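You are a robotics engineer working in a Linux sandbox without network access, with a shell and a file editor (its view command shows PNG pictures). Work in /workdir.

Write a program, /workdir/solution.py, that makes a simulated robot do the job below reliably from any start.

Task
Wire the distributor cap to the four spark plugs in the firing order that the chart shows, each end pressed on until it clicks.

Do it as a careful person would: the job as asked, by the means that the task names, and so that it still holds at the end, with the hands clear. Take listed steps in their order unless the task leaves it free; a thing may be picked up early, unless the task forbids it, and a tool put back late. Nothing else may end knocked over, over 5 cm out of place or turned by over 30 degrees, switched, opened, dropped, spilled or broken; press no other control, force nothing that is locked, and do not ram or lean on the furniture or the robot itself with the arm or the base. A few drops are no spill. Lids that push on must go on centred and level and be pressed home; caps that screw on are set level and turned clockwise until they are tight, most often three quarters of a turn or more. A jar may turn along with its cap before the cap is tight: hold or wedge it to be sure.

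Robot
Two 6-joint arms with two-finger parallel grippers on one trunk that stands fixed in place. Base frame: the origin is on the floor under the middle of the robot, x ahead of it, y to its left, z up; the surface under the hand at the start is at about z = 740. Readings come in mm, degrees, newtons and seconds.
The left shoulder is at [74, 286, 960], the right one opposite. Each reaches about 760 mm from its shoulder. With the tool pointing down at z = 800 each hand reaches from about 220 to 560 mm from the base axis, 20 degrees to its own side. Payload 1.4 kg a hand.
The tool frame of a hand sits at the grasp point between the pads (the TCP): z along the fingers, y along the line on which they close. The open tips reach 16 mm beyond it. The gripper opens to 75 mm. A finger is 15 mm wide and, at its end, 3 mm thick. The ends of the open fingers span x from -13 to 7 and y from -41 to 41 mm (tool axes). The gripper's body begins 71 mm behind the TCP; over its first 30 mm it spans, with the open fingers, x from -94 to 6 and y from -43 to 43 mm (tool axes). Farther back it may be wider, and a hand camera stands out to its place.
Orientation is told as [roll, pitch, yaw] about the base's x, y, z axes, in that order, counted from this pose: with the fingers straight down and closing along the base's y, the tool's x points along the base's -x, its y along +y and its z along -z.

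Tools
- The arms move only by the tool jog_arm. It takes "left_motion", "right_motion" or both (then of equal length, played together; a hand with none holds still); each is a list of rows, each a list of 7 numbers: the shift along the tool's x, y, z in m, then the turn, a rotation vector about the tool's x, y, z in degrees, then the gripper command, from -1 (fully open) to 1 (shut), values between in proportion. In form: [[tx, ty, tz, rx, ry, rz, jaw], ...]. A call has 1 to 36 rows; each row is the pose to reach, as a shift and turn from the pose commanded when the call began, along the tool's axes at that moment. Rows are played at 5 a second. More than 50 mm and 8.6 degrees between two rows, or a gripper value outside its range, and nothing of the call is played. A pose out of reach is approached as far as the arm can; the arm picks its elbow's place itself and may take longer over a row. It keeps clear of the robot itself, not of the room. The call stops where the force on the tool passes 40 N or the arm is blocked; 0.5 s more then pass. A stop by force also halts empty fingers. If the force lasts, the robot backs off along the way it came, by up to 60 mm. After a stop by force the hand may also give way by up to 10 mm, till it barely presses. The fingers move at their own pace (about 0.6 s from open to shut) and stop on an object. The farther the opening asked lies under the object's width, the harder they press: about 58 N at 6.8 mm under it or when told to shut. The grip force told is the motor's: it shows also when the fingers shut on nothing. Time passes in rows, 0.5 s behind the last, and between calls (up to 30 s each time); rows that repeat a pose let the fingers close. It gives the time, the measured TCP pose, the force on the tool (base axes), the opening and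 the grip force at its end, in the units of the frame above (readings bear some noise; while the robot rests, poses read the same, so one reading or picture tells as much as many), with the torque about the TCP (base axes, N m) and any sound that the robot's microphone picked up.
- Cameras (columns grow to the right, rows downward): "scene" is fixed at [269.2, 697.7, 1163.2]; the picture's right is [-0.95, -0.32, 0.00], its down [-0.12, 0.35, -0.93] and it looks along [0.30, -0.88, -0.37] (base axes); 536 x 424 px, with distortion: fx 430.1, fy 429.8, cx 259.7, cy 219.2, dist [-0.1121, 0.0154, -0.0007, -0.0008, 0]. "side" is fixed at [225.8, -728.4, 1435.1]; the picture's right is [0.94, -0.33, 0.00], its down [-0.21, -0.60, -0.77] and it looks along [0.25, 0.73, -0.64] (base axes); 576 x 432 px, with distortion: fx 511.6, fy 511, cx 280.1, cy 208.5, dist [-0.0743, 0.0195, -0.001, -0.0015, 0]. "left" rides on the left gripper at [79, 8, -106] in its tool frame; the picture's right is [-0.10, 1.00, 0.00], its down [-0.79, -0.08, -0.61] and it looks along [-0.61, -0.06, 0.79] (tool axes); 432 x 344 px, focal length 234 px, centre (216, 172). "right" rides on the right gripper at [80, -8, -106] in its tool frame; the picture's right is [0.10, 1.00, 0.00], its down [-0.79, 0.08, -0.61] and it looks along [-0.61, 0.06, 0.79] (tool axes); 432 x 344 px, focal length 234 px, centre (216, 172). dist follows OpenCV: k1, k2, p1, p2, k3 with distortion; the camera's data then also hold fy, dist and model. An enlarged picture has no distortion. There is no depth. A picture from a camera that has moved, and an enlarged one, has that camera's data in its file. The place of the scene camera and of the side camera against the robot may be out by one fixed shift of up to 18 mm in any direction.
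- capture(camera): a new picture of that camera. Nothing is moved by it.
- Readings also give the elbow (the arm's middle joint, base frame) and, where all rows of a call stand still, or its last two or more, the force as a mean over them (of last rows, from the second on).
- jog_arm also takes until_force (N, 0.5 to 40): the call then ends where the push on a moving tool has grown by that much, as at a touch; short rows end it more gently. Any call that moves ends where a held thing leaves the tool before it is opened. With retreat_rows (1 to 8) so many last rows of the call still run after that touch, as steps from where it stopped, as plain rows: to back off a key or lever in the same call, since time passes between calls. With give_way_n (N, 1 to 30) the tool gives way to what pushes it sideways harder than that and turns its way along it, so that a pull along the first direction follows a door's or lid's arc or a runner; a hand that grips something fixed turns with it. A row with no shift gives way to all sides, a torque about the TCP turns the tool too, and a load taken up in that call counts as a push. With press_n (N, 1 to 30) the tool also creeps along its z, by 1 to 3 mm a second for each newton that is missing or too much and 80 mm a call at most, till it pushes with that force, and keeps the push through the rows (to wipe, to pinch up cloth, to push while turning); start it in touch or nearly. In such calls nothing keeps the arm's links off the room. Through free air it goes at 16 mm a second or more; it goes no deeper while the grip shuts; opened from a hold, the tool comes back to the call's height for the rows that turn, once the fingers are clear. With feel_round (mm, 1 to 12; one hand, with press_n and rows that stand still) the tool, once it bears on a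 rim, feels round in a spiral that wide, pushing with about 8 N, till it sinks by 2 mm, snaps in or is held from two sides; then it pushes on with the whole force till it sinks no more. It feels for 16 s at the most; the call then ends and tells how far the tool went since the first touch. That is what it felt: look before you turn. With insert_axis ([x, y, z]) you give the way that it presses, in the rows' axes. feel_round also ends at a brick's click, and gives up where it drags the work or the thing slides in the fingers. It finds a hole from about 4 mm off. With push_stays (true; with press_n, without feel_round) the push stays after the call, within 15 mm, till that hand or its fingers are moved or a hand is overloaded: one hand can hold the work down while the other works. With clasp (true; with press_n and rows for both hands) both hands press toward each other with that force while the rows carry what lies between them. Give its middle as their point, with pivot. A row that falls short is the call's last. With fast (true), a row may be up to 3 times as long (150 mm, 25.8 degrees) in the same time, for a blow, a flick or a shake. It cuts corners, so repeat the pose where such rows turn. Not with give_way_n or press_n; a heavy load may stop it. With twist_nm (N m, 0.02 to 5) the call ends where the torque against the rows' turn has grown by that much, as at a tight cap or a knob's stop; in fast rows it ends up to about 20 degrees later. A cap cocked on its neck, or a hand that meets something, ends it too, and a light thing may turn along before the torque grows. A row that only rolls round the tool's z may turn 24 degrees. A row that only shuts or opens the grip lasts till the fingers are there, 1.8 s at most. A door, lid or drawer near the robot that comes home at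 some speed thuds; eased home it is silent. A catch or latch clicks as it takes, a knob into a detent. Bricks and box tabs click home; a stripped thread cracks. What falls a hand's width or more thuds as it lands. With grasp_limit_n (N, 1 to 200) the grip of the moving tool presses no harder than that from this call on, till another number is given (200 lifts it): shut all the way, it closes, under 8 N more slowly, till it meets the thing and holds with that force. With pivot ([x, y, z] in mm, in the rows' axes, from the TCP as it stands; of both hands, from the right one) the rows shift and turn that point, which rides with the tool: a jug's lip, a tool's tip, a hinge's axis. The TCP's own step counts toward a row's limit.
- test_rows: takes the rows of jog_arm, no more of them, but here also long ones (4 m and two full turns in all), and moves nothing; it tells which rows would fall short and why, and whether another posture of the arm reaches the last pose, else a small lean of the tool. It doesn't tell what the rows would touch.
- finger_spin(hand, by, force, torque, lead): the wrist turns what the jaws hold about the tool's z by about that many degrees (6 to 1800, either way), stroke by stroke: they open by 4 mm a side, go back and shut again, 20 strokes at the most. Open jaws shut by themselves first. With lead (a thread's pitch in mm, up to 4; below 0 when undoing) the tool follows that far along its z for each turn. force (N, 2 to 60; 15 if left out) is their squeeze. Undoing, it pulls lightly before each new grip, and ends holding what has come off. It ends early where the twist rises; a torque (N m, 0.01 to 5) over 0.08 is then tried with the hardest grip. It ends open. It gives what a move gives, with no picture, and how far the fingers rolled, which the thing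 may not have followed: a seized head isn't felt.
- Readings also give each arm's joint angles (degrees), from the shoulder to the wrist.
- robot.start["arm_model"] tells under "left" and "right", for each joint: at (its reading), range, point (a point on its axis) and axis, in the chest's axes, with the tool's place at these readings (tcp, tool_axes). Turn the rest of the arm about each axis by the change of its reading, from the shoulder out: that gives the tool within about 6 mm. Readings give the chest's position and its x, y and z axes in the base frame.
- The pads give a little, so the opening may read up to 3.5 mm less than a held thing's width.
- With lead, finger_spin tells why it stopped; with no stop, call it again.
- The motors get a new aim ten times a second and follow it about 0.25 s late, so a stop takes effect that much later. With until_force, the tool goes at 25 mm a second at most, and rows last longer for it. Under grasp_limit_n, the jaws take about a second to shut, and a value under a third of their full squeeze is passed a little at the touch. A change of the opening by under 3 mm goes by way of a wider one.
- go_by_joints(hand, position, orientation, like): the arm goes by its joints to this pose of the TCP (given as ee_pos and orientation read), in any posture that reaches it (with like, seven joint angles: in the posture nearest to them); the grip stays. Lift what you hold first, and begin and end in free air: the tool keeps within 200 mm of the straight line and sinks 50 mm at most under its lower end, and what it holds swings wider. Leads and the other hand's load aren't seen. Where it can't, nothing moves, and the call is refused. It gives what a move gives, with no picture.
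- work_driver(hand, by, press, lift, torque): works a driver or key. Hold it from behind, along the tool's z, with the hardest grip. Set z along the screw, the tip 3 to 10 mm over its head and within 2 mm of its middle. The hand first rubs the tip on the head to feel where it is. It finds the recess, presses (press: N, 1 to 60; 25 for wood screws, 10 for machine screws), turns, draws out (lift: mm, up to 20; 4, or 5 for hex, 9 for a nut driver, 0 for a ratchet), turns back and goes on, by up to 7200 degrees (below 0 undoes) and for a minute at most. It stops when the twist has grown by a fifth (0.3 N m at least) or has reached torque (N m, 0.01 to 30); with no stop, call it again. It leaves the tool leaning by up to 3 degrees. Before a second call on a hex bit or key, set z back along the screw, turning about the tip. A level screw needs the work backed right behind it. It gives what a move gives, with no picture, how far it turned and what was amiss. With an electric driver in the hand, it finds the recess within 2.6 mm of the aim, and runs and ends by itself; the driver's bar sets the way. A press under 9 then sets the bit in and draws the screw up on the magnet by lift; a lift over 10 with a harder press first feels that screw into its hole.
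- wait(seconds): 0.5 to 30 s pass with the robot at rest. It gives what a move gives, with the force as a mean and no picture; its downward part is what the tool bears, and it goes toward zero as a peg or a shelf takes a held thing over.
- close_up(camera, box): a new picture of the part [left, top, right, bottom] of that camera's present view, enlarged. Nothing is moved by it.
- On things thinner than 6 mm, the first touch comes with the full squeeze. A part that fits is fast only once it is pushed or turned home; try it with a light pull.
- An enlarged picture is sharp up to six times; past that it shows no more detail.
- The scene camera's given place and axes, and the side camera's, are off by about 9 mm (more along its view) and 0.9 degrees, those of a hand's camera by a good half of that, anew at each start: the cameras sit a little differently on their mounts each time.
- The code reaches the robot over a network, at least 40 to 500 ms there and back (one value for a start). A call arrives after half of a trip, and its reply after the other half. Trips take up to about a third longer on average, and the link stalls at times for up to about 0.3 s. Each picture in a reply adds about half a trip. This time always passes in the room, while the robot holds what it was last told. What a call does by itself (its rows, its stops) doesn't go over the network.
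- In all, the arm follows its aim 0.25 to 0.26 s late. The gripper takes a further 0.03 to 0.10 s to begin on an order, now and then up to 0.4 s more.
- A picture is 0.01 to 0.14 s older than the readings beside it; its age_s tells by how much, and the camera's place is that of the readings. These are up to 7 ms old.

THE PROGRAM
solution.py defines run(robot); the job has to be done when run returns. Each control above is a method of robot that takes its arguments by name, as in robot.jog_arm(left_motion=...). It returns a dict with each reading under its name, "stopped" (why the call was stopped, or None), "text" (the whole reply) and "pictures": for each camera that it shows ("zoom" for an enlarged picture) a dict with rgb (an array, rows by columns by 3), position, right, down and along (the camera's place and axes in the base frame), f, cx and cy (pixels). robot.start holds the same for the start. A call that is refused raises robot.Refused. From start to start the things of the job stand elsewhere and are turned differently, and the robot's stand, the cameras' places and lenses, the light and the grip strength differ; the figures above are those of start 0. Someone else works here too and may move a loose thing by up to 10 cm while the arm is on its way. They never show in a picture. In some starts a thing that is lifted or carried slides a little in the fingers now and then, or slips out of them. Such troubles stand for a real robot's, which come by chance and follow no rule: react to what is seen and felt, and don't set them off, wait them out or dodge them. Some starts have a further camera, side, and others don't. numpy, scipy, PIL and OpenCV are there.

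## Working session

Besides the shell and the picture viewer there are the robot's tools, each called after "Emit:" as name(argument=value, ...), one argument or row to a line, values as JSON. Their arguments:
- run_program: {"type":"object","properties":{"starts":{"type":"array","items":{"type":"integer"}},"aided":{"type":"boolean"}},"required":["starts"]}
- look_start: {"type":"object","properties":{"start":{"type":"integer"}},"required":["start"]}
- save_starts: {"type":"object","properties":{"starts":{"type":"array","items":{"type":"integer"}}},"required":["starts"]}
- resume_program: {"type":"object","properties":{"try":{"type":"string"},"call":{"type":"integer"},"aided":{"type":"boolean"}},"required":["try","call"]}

Start 0 reads:
time: 0.0
left_ee_pos: [266.4, 55.8, 1012.1]
left_orientation: [-0.4, 0.1, -0.3]
left_force: [-0.1, 0.4, 0.7]
left_torque: [-0.03, -0.01, -0.02]
left_width: 75.0
left_gripper_force: 0.1
left_joint angles: [44.1, 17.7, 0.0, 76.8, 85.4, 89.6, 43.9]
left_elbow: [132.0, 230.0, 1212.0]
right_ee_pos: [299.5, -144.4, 1011.8]
right_orientation: [0.4, 0.1, 0.2]
right_force: [-0.2, 0.6, 0.7]
right_torque: [-0.03, 0.01, -0.02]
right_width: 75.0
right_gripper_force: 0.0
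right_joint angles: [28.6, 11.6, 0.0, 84.5, 83.7, 89.6, 28.4]
right_elbow: [124.0, -265.1, 1219.1]
chest position: [0.1, -0.1, 960.0]
chest axes: [[1.0, -0.0002, 0.0], [0.0002, 1.0, 0.0], [0.0, 0.0, 1.0]]
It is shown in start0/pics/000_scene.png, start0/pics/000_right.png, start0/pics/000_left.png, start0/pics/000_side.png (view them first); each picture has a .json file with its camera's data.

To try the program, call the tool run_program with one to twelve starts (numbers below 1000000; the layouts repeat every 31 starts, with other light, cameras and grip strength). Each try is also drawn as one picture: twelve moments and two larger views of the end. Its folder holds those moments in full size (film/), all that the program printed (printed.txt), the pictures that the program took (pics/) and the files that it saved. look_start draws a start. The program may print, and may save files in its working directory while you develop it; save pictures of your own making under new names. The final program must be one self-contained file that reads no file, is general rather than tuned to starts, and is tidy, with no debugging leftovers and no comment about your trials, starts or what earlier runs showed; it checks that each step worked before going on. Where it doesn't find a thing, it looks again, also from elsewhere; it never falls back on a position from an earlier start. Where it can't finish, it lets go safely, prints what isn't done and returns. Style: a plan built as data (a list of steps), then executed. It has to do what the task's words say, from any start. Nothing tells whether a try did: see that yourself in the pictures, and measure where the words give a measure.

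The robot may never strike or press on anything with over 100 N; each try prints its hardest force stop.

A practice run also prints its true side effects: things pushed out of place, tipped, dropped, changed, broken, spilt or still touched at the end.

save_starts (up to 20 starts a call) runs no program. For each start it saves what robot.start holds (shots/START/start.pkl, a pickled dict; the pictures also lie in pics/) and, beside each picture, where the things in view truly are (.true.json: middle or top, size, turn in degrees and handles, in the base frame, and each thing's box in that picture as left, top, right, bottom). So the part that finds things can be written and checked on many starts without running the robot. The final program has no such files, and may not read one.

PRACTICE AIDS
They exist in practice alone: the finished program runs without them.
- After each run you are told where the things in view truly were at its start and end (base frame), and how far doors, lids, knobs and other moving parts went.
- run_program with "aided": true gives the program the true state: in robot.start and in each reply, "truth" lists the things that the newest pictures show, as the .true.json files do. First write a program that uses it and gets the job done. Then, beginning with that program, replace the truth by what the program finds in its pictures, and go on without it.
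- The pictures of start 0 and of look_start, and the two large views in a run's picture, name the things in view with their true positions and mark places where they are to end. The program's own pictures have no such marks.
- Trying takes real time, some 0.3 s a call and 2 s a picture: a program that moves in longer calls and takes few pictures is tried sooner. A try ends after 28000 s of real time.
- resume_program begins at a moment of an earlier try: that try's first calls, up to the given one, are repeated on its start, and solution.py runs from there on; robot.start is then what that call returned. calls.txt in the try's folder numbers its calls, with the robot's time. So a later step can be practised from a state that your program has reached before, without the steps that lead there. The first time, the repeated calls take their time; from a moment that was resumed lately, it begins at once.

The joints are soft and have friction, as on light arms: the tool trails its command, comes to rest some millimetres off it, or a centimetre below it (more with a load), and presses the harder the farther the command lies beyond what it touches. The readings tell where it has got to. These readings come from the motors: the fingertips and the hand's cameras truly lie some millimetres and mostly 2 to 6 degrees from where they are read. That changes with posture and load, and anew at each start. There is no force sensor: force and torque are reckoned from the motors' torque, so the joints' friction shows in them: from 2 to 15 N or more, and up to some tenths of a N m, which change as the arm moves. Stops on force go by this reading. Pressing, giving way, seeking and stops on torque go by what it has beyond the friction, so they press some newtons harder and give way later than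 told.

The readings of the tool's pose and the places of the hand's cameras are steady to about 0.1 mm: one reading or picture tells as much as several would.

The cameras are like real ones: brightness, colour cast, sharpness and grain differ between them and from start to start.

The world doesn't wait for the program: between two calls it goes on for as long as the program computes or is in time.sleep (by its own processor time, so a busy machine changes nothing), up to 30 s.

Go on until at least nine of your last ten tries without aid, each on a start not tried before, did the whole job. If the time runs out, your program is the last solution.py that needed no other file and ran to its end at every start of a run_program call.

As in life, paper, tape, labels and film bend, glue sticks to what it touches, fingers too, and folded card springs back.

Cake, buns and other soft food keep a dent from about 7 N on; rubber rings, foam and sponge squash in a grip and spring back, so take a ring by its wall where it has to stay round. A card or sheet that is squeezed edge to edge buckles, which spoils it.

```bash
cd /workdir; ls -laR . | head -60; nproc; free -g; python3 -c "import cv2, numpy, scipy; print(cv2.__version__, numpy.__version__, scipy.__version__)"
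```

```text
.:
total 16
drwxr-xr-x  4 agent agent 4096 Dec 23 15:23 .
drwxr-xr-x 22 root  root  4096 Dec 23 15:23 ..
drwxr-xr-x  2 agent agent 4096 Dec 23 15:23 pics
drwxr-xr-x  3 agent agent 4096 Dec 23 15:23 start0

./pics:
total 8
drwxr-xr-x 2 agent agent 4096 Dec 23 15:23 .
drwxr-xr-x 4 agent agent 4096 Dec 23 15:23 ..

./start0:
total 12
drwxr-xr-x 3 agent agent 4096 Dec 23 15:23 .
drwxr-xr-x 4 agent agent 4096 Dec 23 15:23 ..
drwxr-xr-x 2 agent agent 4096 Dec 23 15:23 pics

./start0/pics:
total 1068
drwxr-xr-x 2 agent agent   4096 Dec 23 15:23 .
drwxr-xr-x 3 agent agent   4096 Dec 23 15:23 ..
-rw-r--r-- 1 agent agent    197 Jan  1  1970 000_left.json
-rw-r--r-- 1 agent agent 197657 Jan  1  1970 000_left.png
-rw-r--r-- 1 agent agent    195 Jan  1  1970 000_right.json
-rw-r--r-- 1 agent agent 221912 Jan  1  1970 000_right.png
-rw-r--r-- 1 agent agent    276 Jan  1  1970 000_scene.json
-rw-r--r-- 1 agent agent 300815 Jan  1  1970 000_scene.png
-rw-r--r-- 1 agent agent    276 Jan  1  1970 000_side.json
-rw-r--r-- 1 agent agent 338930 Jan  1  1970 000_side.png
2
               total        used        free      shared  buff/cache   available
Mem:               3           0           3           0           0           3
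Swap:              0           0           0
4.12.0 2.3.5 1.16.1
```

View /workdir/start0/pics/000_scene.png

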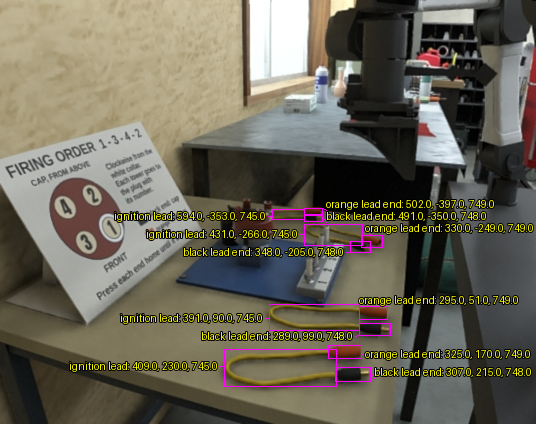

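View /workdir/start0/pics/000_side.png

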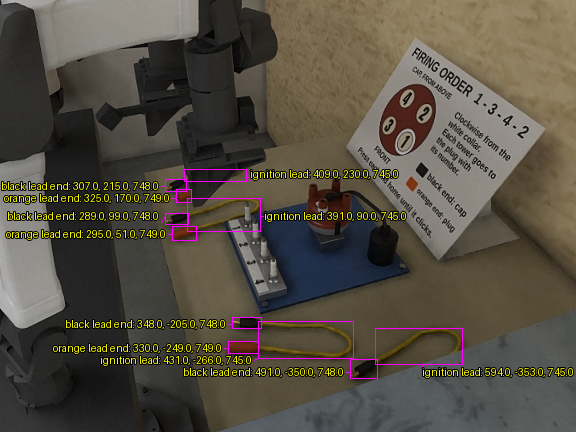

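View /workdir/start0/pics/000_left.png

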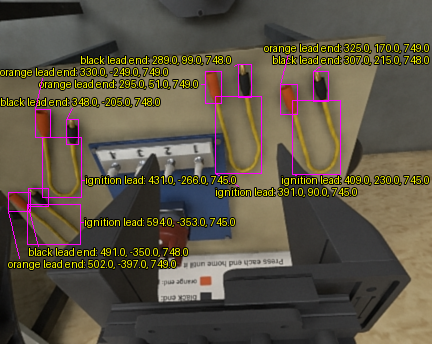

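View /workdir/start0/pics/000_right.png

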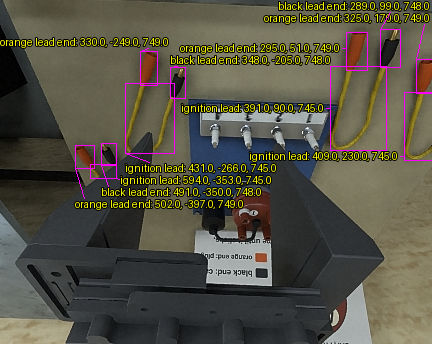

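Emit:
save_starts(
  starts=[0,1,2,3,4,5,6,7,8,9,10,11,12,13,14,15,16,17,18,19],
)

```text
shots/0: start.pkl, pics/000_scene.true.json, pics/000_right.true.json, pics/000_left.true.json, pics/000_side.true.json
shots/1: start.pkl, pics/000_scene.true.json, pics/000_right.true.json, pics/000_left.true.json, pics/000_side.true.json
shots/2: start.pkl, pics/000_scene.true.json, pics/000_right.true.json, pics/000_left.true.json, pics/000_side.true.json
shots/3: start.pkl, pics/000_scene.true.json, pics/000_right.true.json, pics/000_left.true.json, pics/000_side.true.json
shots/4: start.pkl, pics/000_scene.true.json, pics/000_right.true.json, pics/000_left.true.json, pics/000_side.true.json
shots/5: start.pkl, pics/000_scene.true.json, pics/000_right.true.json, pics/000_left.true.json, pics/000_side.true.json
shots/6: start.pkl, pics/000_scene.true.json, pics/000_right.true.json, pics/000_left.true.json, pics/000_side.true.json
shots/7: start.pkl, pics/000_scene.true.json, pics/000_right.true.json, pics/000_left.true.json, pics/000_side.true.json
shots/8: start.pkl, pics/000_scene.true.json, pics/000_right.true.json, pics/000_left.true.json, pics/000_side.true.json
shots/9: start.pkl, pics/000_scene.true.json, pics/000_right.true.json, pics/000_left.true.json, pics/000_side.true.json
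shots/10: start.pkl, pics/000_scene.true.json, pics/000_right.true.json, pics/000_left.true.json, pics/000_side.true.json
shots/11: start.pkl, pics/000_scene.true.json, pics/000_right.true.json, pics/000_left.true.json, pics/000_side.true.json
shots/12: start.pkl, pics/000_scene.true.json, pics/000_right.true.json, pics/000_left.true.json, pics/000_side.true.json
shots/13: start.pkl, pics/000_scene.true.json, pics/000_right.true.json, pics/000_left.true.json, pics/000_side.true.json
shots/14: start.pkl, pics/000_scene.true.json, pics/000_right.true.json, pics/000_left.true.json, pics/000_side.true.json
shots/15: start.pkl, pics/000_scene.true.json, pics/000_right.true.json, pics/000_left.true.json, pics/000_side.true.json
shots/16: start.pkl, pics/000_scene.true.json, pics/000_right.true.json, pics/000_left.true.json, pics/000_side.true.json
shots/17: start.pkl, pics/000_scene.true.json, pics/000_right.true.json, pics/000_left.true.json, pics/000_side.true.json
shots/18: start.pkl, pics/000_scene.true.json, pics/000_right.true.json, pics/000_left.true.json, pics/000_side.true.json
shots/19: start.pkl, pics/000_scene.true.json, pics/000_right.true.json, pics/000_left.true.json, pics/000_side.true.json
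```

```bash
cd /workdir; cat start0/pics/*.json; ls -R shots | head -40
```

```text
{"position": [187.6, 64.9, 1119.2], "right": [0.1007, 0.9949, -0.0066], "down": [0.7879, -0.0757, 0.6111], "along": [0.6075, -0.0668, -0.7915], "f": 234.1, "cx": 216.0, "cy": 172.0, "age_s": 0.128}{"position": [220.0, -152.7, 1117.9], "right": [-0.102, 0.9948, 0.0076], "down": [0.7873, 0.076, 0.6118], "along": [0.6081, 0.0684, -0.7909], "f": 234.1, "cx": 216.0, "cy": 172.0, "age_s": 0.109}{"position": [269.2, 697.7, 1163.2], "right": [-0.9463, -0.3234, 0.0], "down": [-0.1183, 0.3461, -0.9307], "along": [0.301, -0.8807, -0.3657], "f": 430.1, "cx": 259.7, "cy": 219.2, "fy": 429.8, "dist": [-0.1121, 0.0154, -0.0007, -0.0008, 0], "model": "radial", "age_s": 0.128}{"position": [225.8, -728.4, 1435.1], "right": [0.9443, -0.3291, 0.0], "down": [-0.2093, -0.6008, -0.7715], "along": [0.2539, 0.7286, -0.6362], "f": 511.6, "cx": 280.1, "cy": 208.5, "fy": 511.0, "dist": [-0.0743, 0.0195, -0.001, -0.0015, 0], "model": "radial", "age_s": 0.126}shots:
0
1
10
11
12
13
14
15
16
17
18
19
2
3
4
5
6
7
8
9

shots/0:
pics
start.pkl

shots/0/pics:
000_left.json
000_left.png
000_left.true.json
000_right.json
000_right.png
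000_right.true.json
000_scene.json
000_scene.png
000_scene.true.json
000_side.json
000_side.png
000_side.true.json
```

Emit:
save_starts(
  starts=[20,21,22,23,24,25,26,27,28,29,30],
)

```text
shots/20: start.pkl, pics/000_scene.true.json, pics/000_right.true.json, pics/000_left.true.json, pics/000_side.true.json
shots/21: start.pkl, pics/000_scene.true.json, pics/000_right.true.json, pics/000_left.true.json, pics/000_side.true.json
shots/22: start.pkl, pics/000_scene.true.json, pics/000_right.true.json, pics/000_left.true.json, pics/000_side.true.json
shots/23: start.pkl, pics/000_scene.true.json, pics/000_right.true.json, pics/000_left.true.json, pics/000_side.true.json
shots/24: start.pkl, pics/000_scene.true.json, pics/000_right.true.json, pics/000_left.true.json, pics/000_side.true.json
shots/25: start.pkl, pics/000_scene.true.json, pics/000_right.true.json, pics/000_left.true.json, pics/000_side.true.json
shots/26: start.pkl, pics/000_scene.true.json, pics/000_right.true.json, pics/000_left.true.json, pics/000_side.true.json
shots/27: start.pkl, pics/000_scene.true.json, pics/000_right.true.json, pics/000_left.true.json, pics/000_side.true.json
shots/28: start.pkl, pics/000_scene.true.json, pics/000_right.true.json, pics/000_left.true.json, pics/000_side.true.json
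shots/29: start.pkl, pics/000_scene.true.json, pics/000_right.true.json, pics/000_left.true.json, pics/000_side.true.json
shots/30: start.pkl, pics/000_scene.true.json, pics/000_right.true.json, pics/000_left.true.json, pics/000_side.true.json
```

```bash
cd /workdir; cat shots/0/pics/000_side.true.json; echo; python3 -c "
import pickle
d=pickle.load(open('shots/0/start.pkl','rb'))
for k,v in d.items():
    if k=='pictures':
        for c,p in v.items(): print(c,{a:(b.shape if hasattr(b,'shape') else b) for a,b in p.items()})
    else: print(k,repr(v))
"
```

```text
{"time_s": 0.0, "things": [{"name": "ignition lead", "centre": [409.0, 230.0, 745.0], "corners": [[475.0, 235.0, 744.0], [464.0, 265.0, 744.0], [327.0, 223.0, 749.0], [345.0, 178.0, 749.0]], "top_z": 749.0, "box": [184, 169, 246, 181]}, {"name": "black lead end", "centre": [307.0, 215.0, 748.0], "size": [17.0, 17.0, 47.0], "yaw": -68.0, "tilt": 90, "foot_top_z": [740.0, 757.0], "box": [165, 179, 186, 191]}, {"name": "orange lead end", "centre": [325.0, 170.0, 749.0], "size": [18.0, 18.0, 46.0], "yaw": -68.0, "tilt": 90, "foot_top_z": [740.0, 758.0], "box": [176, 189, 191, 202]}, {"name": "ignition lead", "centre": [391.0, 90.0, 745.0], "corners": [[462.0, 88.0, 743.0], [453.0, 112.0, 744.0], [310.0, 101.0, 749.0], [316.0, 54.0, 749.0]], "top_z": 749.0, "box": [187, 198, 260, 231]}, {"name": "black lead end", "centre": [289.0, 99.0, 748.0], "size": [17.0, 17.0, 47.0], "yaw": -83.0, "tilt": 90, "foot_top_z": [740.0, 757.0], "box": [165, 213, 188, 224]}, {"name": "orange lead end", "centre": [295.0, 51.0, 749.0], "size": [18.0, 18.0, 46.0], "yaw": -83.0, "tilt": 90, "foot_top_z": [740.0, 758.0], "box": [172, 226, 196, 240]}, {"name": "ignition lead", "centre": [431.0, -266.0, 745.0], "corners": [[495.0, -282.0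, 744.0], [368.0, -213.0, 749.0], [349.0, -257.0, 749.0], [481.0, -310.0, 744.0]], "top_z": 749.0, "box": [258, 321, 353, 358]}, {"name": "black lead end", "centre": [348.0, -205.0, 748.0], "size": [17.0, 17.0, 47.0], "yaw": -113.0, "tilt": 90, "foot_top_z": [740.0, 757.0], "box": [232, 317, 261, 328]}, {"name": "orange lead end", "centre": [330.0, -249.0, 749.0], "size": [18.0, 18.0, 46.0], "yaw": -113.0, "tilt": 90, "foot_top_z": [740.0, 758.0], "box": [228, 341, 258, 353]}, {"name": "ignition lead", "centre": [594.0, -353.0, 745.0], "corners": [[661.0, -359.0, 744.0], [655.0, -329.0, 744.0], [512.0, -345.0, 749.0], [522.0, -393.0, 749.0]], "top_z": 749.0, "box": [375, 328, 462, 364]}, {"name": "black lead end", "centre": [491.0, -350.0, 748.0], "size": [17.0, 17.0, 47.0], "yaw": -78.0, "tilt": 90, "foot_top_z": [740.0, 757.0], "box": [350, 359, 377, 378]}, {"name": "orange lead end", "centre": [502.0, -397.0, 749.0], "size": [18.0, 18.0, 46.0], "yaw": -78.0, "tilt": 90, "foot_top_z": [740.0, 758.0]}]}
stopped None
text 'time: 0.0\nleft_ee_pos: [266.4, 55.8, 1012.1]\nleft_orientation: [-0.4, 0.1, -0.3]\nleft_force: [-0.1, 0.4, 0.7]\nleft_torque: [-0.03, -0.01, -0.02]\nleft_width: 75.0\nleft_gripper_force: 0.1\nleft_joint angles: [44.1, 17.7, 0.0, 76.8, 85.4, 89.6, 43.9]\nleft_elbow: [132.0, 230.0, 1212.0]\nright_ee_pos: [299.5, -144.4, 1011.8]\nright_orientation: [0.4, 0.1, 0.2]\nright_force: [-0.2, 0.6, 0.7]\nright_torque: [-0.03, 0.01, -0.02]\nright_width: 75.0\nright_gripper_force: 0.0\nright_joint angles: [28.6, 11.6, 0.0, 84.5, 83.7, 89.6, 28.4]\nright_elbow: [124.0, -265.1, 1219.1]\nchest position: [0.1, -0.1, 960.0]\nchest axes: [[1.0, -0.0002, 0.0], [0.0002, 1.0, 0.0], [0.0, 0.0, 1.0]]'
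time 0.0
left_ee_pos [266.4, 55.8, 1012.1]
left_orientation [-0.4, 0.1, -0.3]
left_force [-0.1, 0.4, 0.7]
left_torque [-0.03, -0.01, -0.02]
left_width 75.0
left_gripper_force 0.1
left_joint angles [44.1, 17.7, 0.0, 76.8, 85.4, 89.6, 43.9]
left_elbow [132.0, 230.0, 1212.0]
right_ee_pos [299.5, -144.4, 1011.8]
right_orientation [0.4, 0.1, 0.2]
right_force [-0.2, 0.6, 0.7]
right_torque [-0.03, 0.01, -0.02]
right_width 75.0
right_gripper_force 0.0
right_joint angles [28.6, 11.6, 0.0, 84.5, 83.7, 89.6, 28.4]
right_elbow [124.0, -265.1, 1219.1]
chest position [0.1, -0.1, 960.0]
chest axes [[1.0, -0.0002, 0.0], [0.0002, 1.0, 0.0], [0.0, 0.0, 1.0]]
scene {'position': (3,), 'right': (3,), 'down': (3,), 'along': (3,), 'f': 430.1, 'cx': 259.7, 'cy': 219.2, 'fy': 429.8, 'dist': (5,), 'model': 'radial', 'age_s': 0.128, 'rgb': (424, 536, 3)}
right {'position': (3,), 'right': (3,), 'down': (3,), 'along': (3,), 'f': 234.1, 'cx': 216.0, 'cy': 172.0, 'age_s': 0.109, 'rgb': (344, 432, 3)}
left {'position': (3,), 'right': (3,), 'down': (3,), 'along': (3,), 'f': 234.1, 'cx': 216.0, 'cy': 172.0, 'age_s': 0.128, 'rgb': (344, 432, 3)}
side {'position': (3,), 'right': (3,), 'down': (3,), 'along': (3,), 'f': 511.6, 'cx': 280.1, 'cy': 208.5, 'fy': 511.0, 'dist': (5,), 'model': 'radial', 'age_s': 0.126, 'rgb': (432, 576, 3)}
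arm_model {'left': {'at': [44.12, 17.69, 0.0, 76.77, 85.4, 89.63, 43.88], 'range': [[-148.0, 173.0], [-88.0, 118.0], [0.0, 0.0], [2.0, 175.0], [-88.0, 88.0], [2.0, 178.0], [-118.0, 118.0]], 'point': [[60.0, 300.0, -40.9], [74.3, 286.1, 0.0], [74.3, 286.1, 0.0], [131.9, 230.2, 251.5], [310.6, 56.9, 292.3], [339.1, 29.3, 218.4], [310.7, 56.6, 183.0]], 'axis': [[0.0, 0.0, -1.0], [0.6962, 0.7179, 0.0], [0.0, 0.0, 0.0], [0.6962, 0.7179, 0.0], [0.6962, 0.7179, 0.0], [0.7179, -0.6962, 0.0026], [0.0026, 0.0064, 1.0]], 'slides': [False, False, False, False, False, False, False], 'tcp': [266.3, 55.9, 52.1], 'tool_axes': [[-1.0, 0.0043, 0.0026], [0.0042, 1.0, -0.0064], [-0.0026, -0.0064, -1.0]]}, 'right': {'at': [28.58, 11.62, 0.0, 84.52, 83.73, 89.55, 28.37], 'range': [[-148.0, 173.0], [-88.0, 118.0], [0.0, 0.0], [2.0, 175.0], [-88.0, 88.0], [2.0, 178.0], [-118.0, 118.0]], 'point': [[60.0, -300.0, -40.9], [77.6, -290.4, 0.0], [77.6, -290.4, 0.0], [124.3, -265.0, 258.6], [343.8, -145.4, 292.0], [378.6, -126.4, 218.1], [343.9, -145.0, 182.7]], 'axis': [[0.0, 0.0, 1.0], [-0.4784, 0.8782, 0.0], [0.0, 0.0, 0.0], [-0.4784, 0.8782, 0.0], [-0.4784, 0.8782, 0.0], [-0.8782, -0.4784, -0.0021], [-0.0019, 0.0078, -1.0]], 'slides': [False, False, False, False, False, False, False], 'tcp': [299.7, -144.2, 51.8], 'tool_axes': [[-1.0, -0.0036, 0.0018], [-0.0036, 1.0, 0.0078], [-0.0019, 0.0078, -1.0]]}}
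```

```bash
cd /workdir; mkdir -p dev view; cat > dev/mont.py <<'E'
import sys,pickle,numpy as np,cv2
def mont(ims,cols,labels=None):
    h=max(i.shape[0] for i in ims);w=max(i.shape[1] for i in ims)
    rows=(len(ims)+cols-1)//cols
    out=np.zeros((rows*h,cols*w,3),np.uint8)
    for k,i in enumerate(ims):
        r,c=divmod(k,cols)
        out[r*h:r*h+i.shape[0],c*w:c*w+i.shape[1]]=i
        if labels: cv2.putText(out,str(labels[k]),(c*w+4,r*h+18),0,0.6,(255,0,255),2)
    return out
def save(name,im): cv2.imwrite(name,im[:,:,::-1])
E
python3 -c "
import sys;sys.path.insert(0,'dev')
from mont import *
D=[pickle.load(open(f'shots/{i}/start.pkl','rb')) for i in range(31)]
for i,d in enumerate(D):
    p=d['pictures']
    print(i,list(p),p['scene']['position'],p['scene']['rgb'].shape,p['scene']['f'],p['left']['rgb'].shape,p['left']['f'],p['right']['f'],d['left_ee_pos'],d['right_ee_pos'],d['chest position'], p['side']['position'] if 'side' in p else None)
for j in range(0,31,12):
    save(f'view/scene{j}.png',mont([d['pictures']['scene']['rgb'] for d in D[j:j+12]],4,list(range(j,j+12))))
    save(f'view/right{j}.png',mont([d['pictures']['right']['rgb'] for d in D[j:j+12]],4,list(range(j,j+12))))
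"
```

```text
0 ['scene', 'right', 'left', 'side'] [ 269.2  697.7 1163.2] (424, 536, 3) 430.1 (344, 432, 3) 234.1 234.1 [266.4, 55.8, 1012.1] [299.5, -144.4, 1011.8] [0.1, -0.1, 960.0] [ 225.8 -728.4 1435.1]
1 ['scene', 'right', 'left', 'side'] [ 278.1  686.3 1195.4] (424, 536, 3) 441.8 (344, 432, 3) 234.1 234.1 [270.2, 43.7, 1012.2] [277.8, -184.8, 1011.7] [0.1, -0.0, 960.0] [ 758.8 -427.1 1589.6]
2 ['scene', 'right', 'left', 'side'] [ -37.6 -639.7 1242.1] (424, 536, 3) 434.5 (344, 432, 3) 234.1 234.1 [282.2, 434.9, 1010.0] [287.0, -171.0, 1031.5] [0.0, 0.1, 959.9] [ 711.6  776.5 1375.7]
3 ['scene', 'right', 'left', 'side'] [  57.7  627.3 1185.3] (424, 536, 3) 524.6 (344, 432, 3) 234.1 234.1 [260.4, 83.9, 1011.6] [295.6, -156.5, 1011.8] [-0.1, -0.1, 960.0] [ 151.2 -741.9 1393.1]
4 ['scene', 'right', 'left', 'side'] [ 114.2 -770.2 1220.3] (424, 536, 3) 500.6 (344, 432, 3) 234.1 234.1 [261.5, 75.4, 1012.4] [300.9, -142.5, 1011.4] [0.1, 0.0, 960.0] [ 552.1  580.4 1485.6]
5 ['scene', 'right', 'left', 'side'] [ 281.5  632.8 1152.7] (424, 536, 3) 444.0 (344, 432, 3) 234.1 234.1 [271.7, 34.6, 1012.4] [285.6, -271.8, 1011.6] [-0.1, 0.0, 960.1] [ 145.8 -817.4 1420.3]
6 ['scene', 'right', 'left', 'side'] [ 128.9  606.4 1126.5] (424, 536, 3) 521.7 (344, 432, 3) 234.1 234.1 [276.9, 19.6, 1011.8] [291.9, -264.9, 1011.5] [0.1, -0.1, 960.1] [ 635.1 -643.9 1593.6]
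7 ['scene', 'right', 'left', 'side'] [ 274.3  706.4 1227.2] (424, 536, 3) 430.9 (344, 432, 3) 234.1 234.1 [263.8, 72.5, 1011.7] [280.8, -180.8, 1012.0] [0.0, 0.1, 960.1] [ 674.4 -596.2 1506. ]
8 ['scene', 'right', 'left', 'side'] [ 198.6  607.1 1112.3] (424, 536, 3) 440.6 (344, 432, 3) 234.1 234.1 [268.5, 27.3, 1012.0] [339.0, -262.0, 1011.8] [-0.1, 0.0, 959.9] [  262.2 -1036.7  1672.7]
9 ['scene', 'right', 'left', 'side'] [  79.3  660.3 1212.9] (424, 536, 3) 483.6 (344, 432, 3) 234.1 234.1 [257.5, 89.0, 1012.0] [310.8, -242.4, 1031.2] [-0.1, 0.0, 960.2] [ 317.6 -782.3 1331.1]
10 ['scene', 'right', 'left', 'side'] [ 252.3 -821.  1112. ] (424, 536, 3) 524.6 (344, 432, 3) 234.1 234.1 [282.1, 434.7, 1011.7] [291.5, -162.4, 1012.0] [-0.0, -0.1, 960.1] [ 762.2 -657.6 1447.2]
11 ['scene', 'right', 'left', 'side'] [ 228.9  720.8 1122.5] (424, 536, 3) 448.5 (344, 432, 3) 234.1 234.1 [267.8, 50.2, 1012.3] [281.7, -178.9, 1011.5] [-0.1, -0.1, 960.0] [  82.9 -734.8 1351.7]
12 ['scene', 'right', 'left', 'side'] [ 173.5  665.5 1128.5] (424, 536, 3) 431.9 (344, 432, 3) 234.1 234.1 [260.1, 81.4, 1011.9] [283.9, -174.0, 1011.2] [-0.1, 0.0, 960.0] [ 695.2  383.6 1591.8]
13 ['scene', 'right', 'left', 'side'] [  59.3  646.7 1194.6] (424, 536, 3) 431.4 (344, 432, 3) 234.1 234.1 [263.6, 72.9, 1011.8] [277.0, -186.0, 1012.1] [0.1, 0.0, 960.0] [ 600.3 -519.5 1577.2]
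14 ['scene', 'right', 'left', 'side'] [  17.3 -713.6 1232. ] (424, 536, 3) 524.6 (344, 432, 3) 234.1 234.1 [260.2, 81.2, 1012.6] [283.3, -175.9, 1011.4] [-0.0, -0.1, 960.1] [ 695.8  409.3 1507.7]
15 ['scene', 'right', 'left', 'side'] [  72.8  692.4 1093.6] (424, 536, 3) 443.0 (344, 432, 3) 234.1 234.1 [264.5, 70.1, 1011.9] [277.6, -185.4, 1012.1] [-0.2, 0.1, 960.1] [ 544.8  595.4 1414.5]
16 ['scene', 'right', 'left', 'side'] [  41.1  568.5 1206.4] (424, 536, 3) 426.5 (344, 432, 3) 234.1 234.1 [260.4, 81.5, 1012.2] [278.4, -179.5, 1011.5] [-0.0, -0.0, 960.2] [ 111.6 -616.6 1426.5]
17 ['scene', 'right', 'left', 'side'] [ 204.6  851.7 1114.6] (424, 536, 3) 524.6 (344, 432, 3) 234.1 234.1 [281.5, 434.4, 1010.2] [288.0, -168.7, 1011.7] [0.0, -0.1, 959.8] [ 183.1  473.  1654.4]
18 ['scene', 'right', 'left', 'side'] [ 238.8 -768.4 1296.8] (424, 536, 3) 451.3 (344, 432, 3) 234.1 234.1 [281.6, 434.3, 1010.1] [297.2, -152.2, 1011.9] [0.0, 0.1, 959.8] [ 682.4  674.5 1535.8]
19 ['scene', 'right', 'left', 'side'] [   1.2  761.5 1193.9] (424, 536, 3) 524.6 (344, 432, 3) 234.1 234.1 [282.1, 434.4, 1010.4] [319.9, -230.5, 1011.7] [0.2, -0.0, 960.0] [ 754.4  635.9 1541.5]
20 ['scene', 'right', 'left', 'side'] [ 301.   684.1 1274.5] (424, 536, 3) 432.0 (344, 432, 3) 234.1 234.1 [258.6, 90.9, 1011.7] [290.4, -163.9, 1011.8] [0.1, -0.1, 960.1] [ 677.3  375.8 1593.4]
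21 ['scene', 'right', 'left', 'side'] [ -29.3 -742.  1264.8] (424, 536, 3) 490.9 (344, 432, 3) 234.1 234.1 [306.3, 299.9, 1010.2] [285.3, -271.6, 1011.2] [-0.1, 0.0, 959.9] [ -90.   373.3 1476. ]
22 ['scene', 'right', 'left', 'side'] [ 525.8  724.4 1143.9] (424, 536, 3) 456.4 (344, 432, 3) 234.1 234.1 [269.0, 46.1, 1012.3] [298.7, -148.6, 1011.9] [-0.0, -0.0, 960.1] [ 343.6 -755.3 1356.1]
23 ['scene', 'right', 'left', 'side'] [ -82.8 -751.  1191.6] (424, 536, 3) 524.6 (344, 432, 3) 234.1 234.1 [305.5, 299.0, 1009.8] [269.9, -287.0, 1011.5] [-0.0, 0.0, 960.0] [ 749.1 -576.6 1588.1]
24 ['scene', 'right', 'left', 'side'] [ -26.6 -634.  1220. ] (424, 536, 3) 446.8 (344, 432, 3) 234.1 234.1 [266.7, 52.0, 1010.9] [283.3, -175.3, 1011.2] [-0.0, 0.0, 960.0] [ 202.3  539.7 1443.7]
25 ['scene', 'right', 'left', 'side'] [  71.6 -813.2 1127.5] (424, 536, 3) 524.6 (344, 432, 3) 234.1 234.1 [306.0, 298.4, 1011.8] [318.0, -233.8, 1011.8] [0.1, -0.0, 960.0] [ 669.4 -626.  1528.6]
26 ['scene', 'right', 'left', 'side'] [  49.7  573.4 1105.7] (424, 536, 3) 457.3 (344, 432, 3) 234.1 234.1 [265.5, 67.4, 1012.2] [320.8, -230.1, 1011.8] [-0.2, 0.1, 960.0] [ 756.8  332.4 1570.4]
27 ['scene', 'right', 'left', 'side'] [ 322.1  700.7 1087.7] (424, 536, 3) 495.9 (344, 432, 3) 234.1 234.1 [264.7, 68.9, 1011.9] [275.8, -187.8, 1012.0] [0.1, 0.1, 960.0] [ 774.6 -793.3 1774. ]
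28 ['scene', 'right', 'left', 'side'] [ 149.7  655.6 1080.9] (424, 536, 3) 457.5 (344, 432, 3) 234.1 234.1 [268.9, 50.5, 1012.3] [279.4, -183.6, 1012.1] [-0.2, -0.0, 960.0] [ 366.8 -715.3 1364.4]
29 ['scene', 'right', 'left', 'side'] [ 321.1  600.4 1230. ] (424, 536, 3) 432.2 (344, 432, 3) 234.1 234.1 [271.4, 35.9, 1012.3] [265.7, -291.1, 1011.5] [0.2, 0.1, 960.0] [  63.7 -749.2 1339.8]
30 ['scene', 'right', 'left', 'side'] [ 201.9  645.3 1240.8] (424, 536, 3) 424.3 (344, 432, 3) 234.1 234.1 [254.9, 100.2, 1011.4] [288.4, -166.2, 1011.4] [-0.0, 0.0, 960.0] [  28.9 -599.4 1322.8]
```

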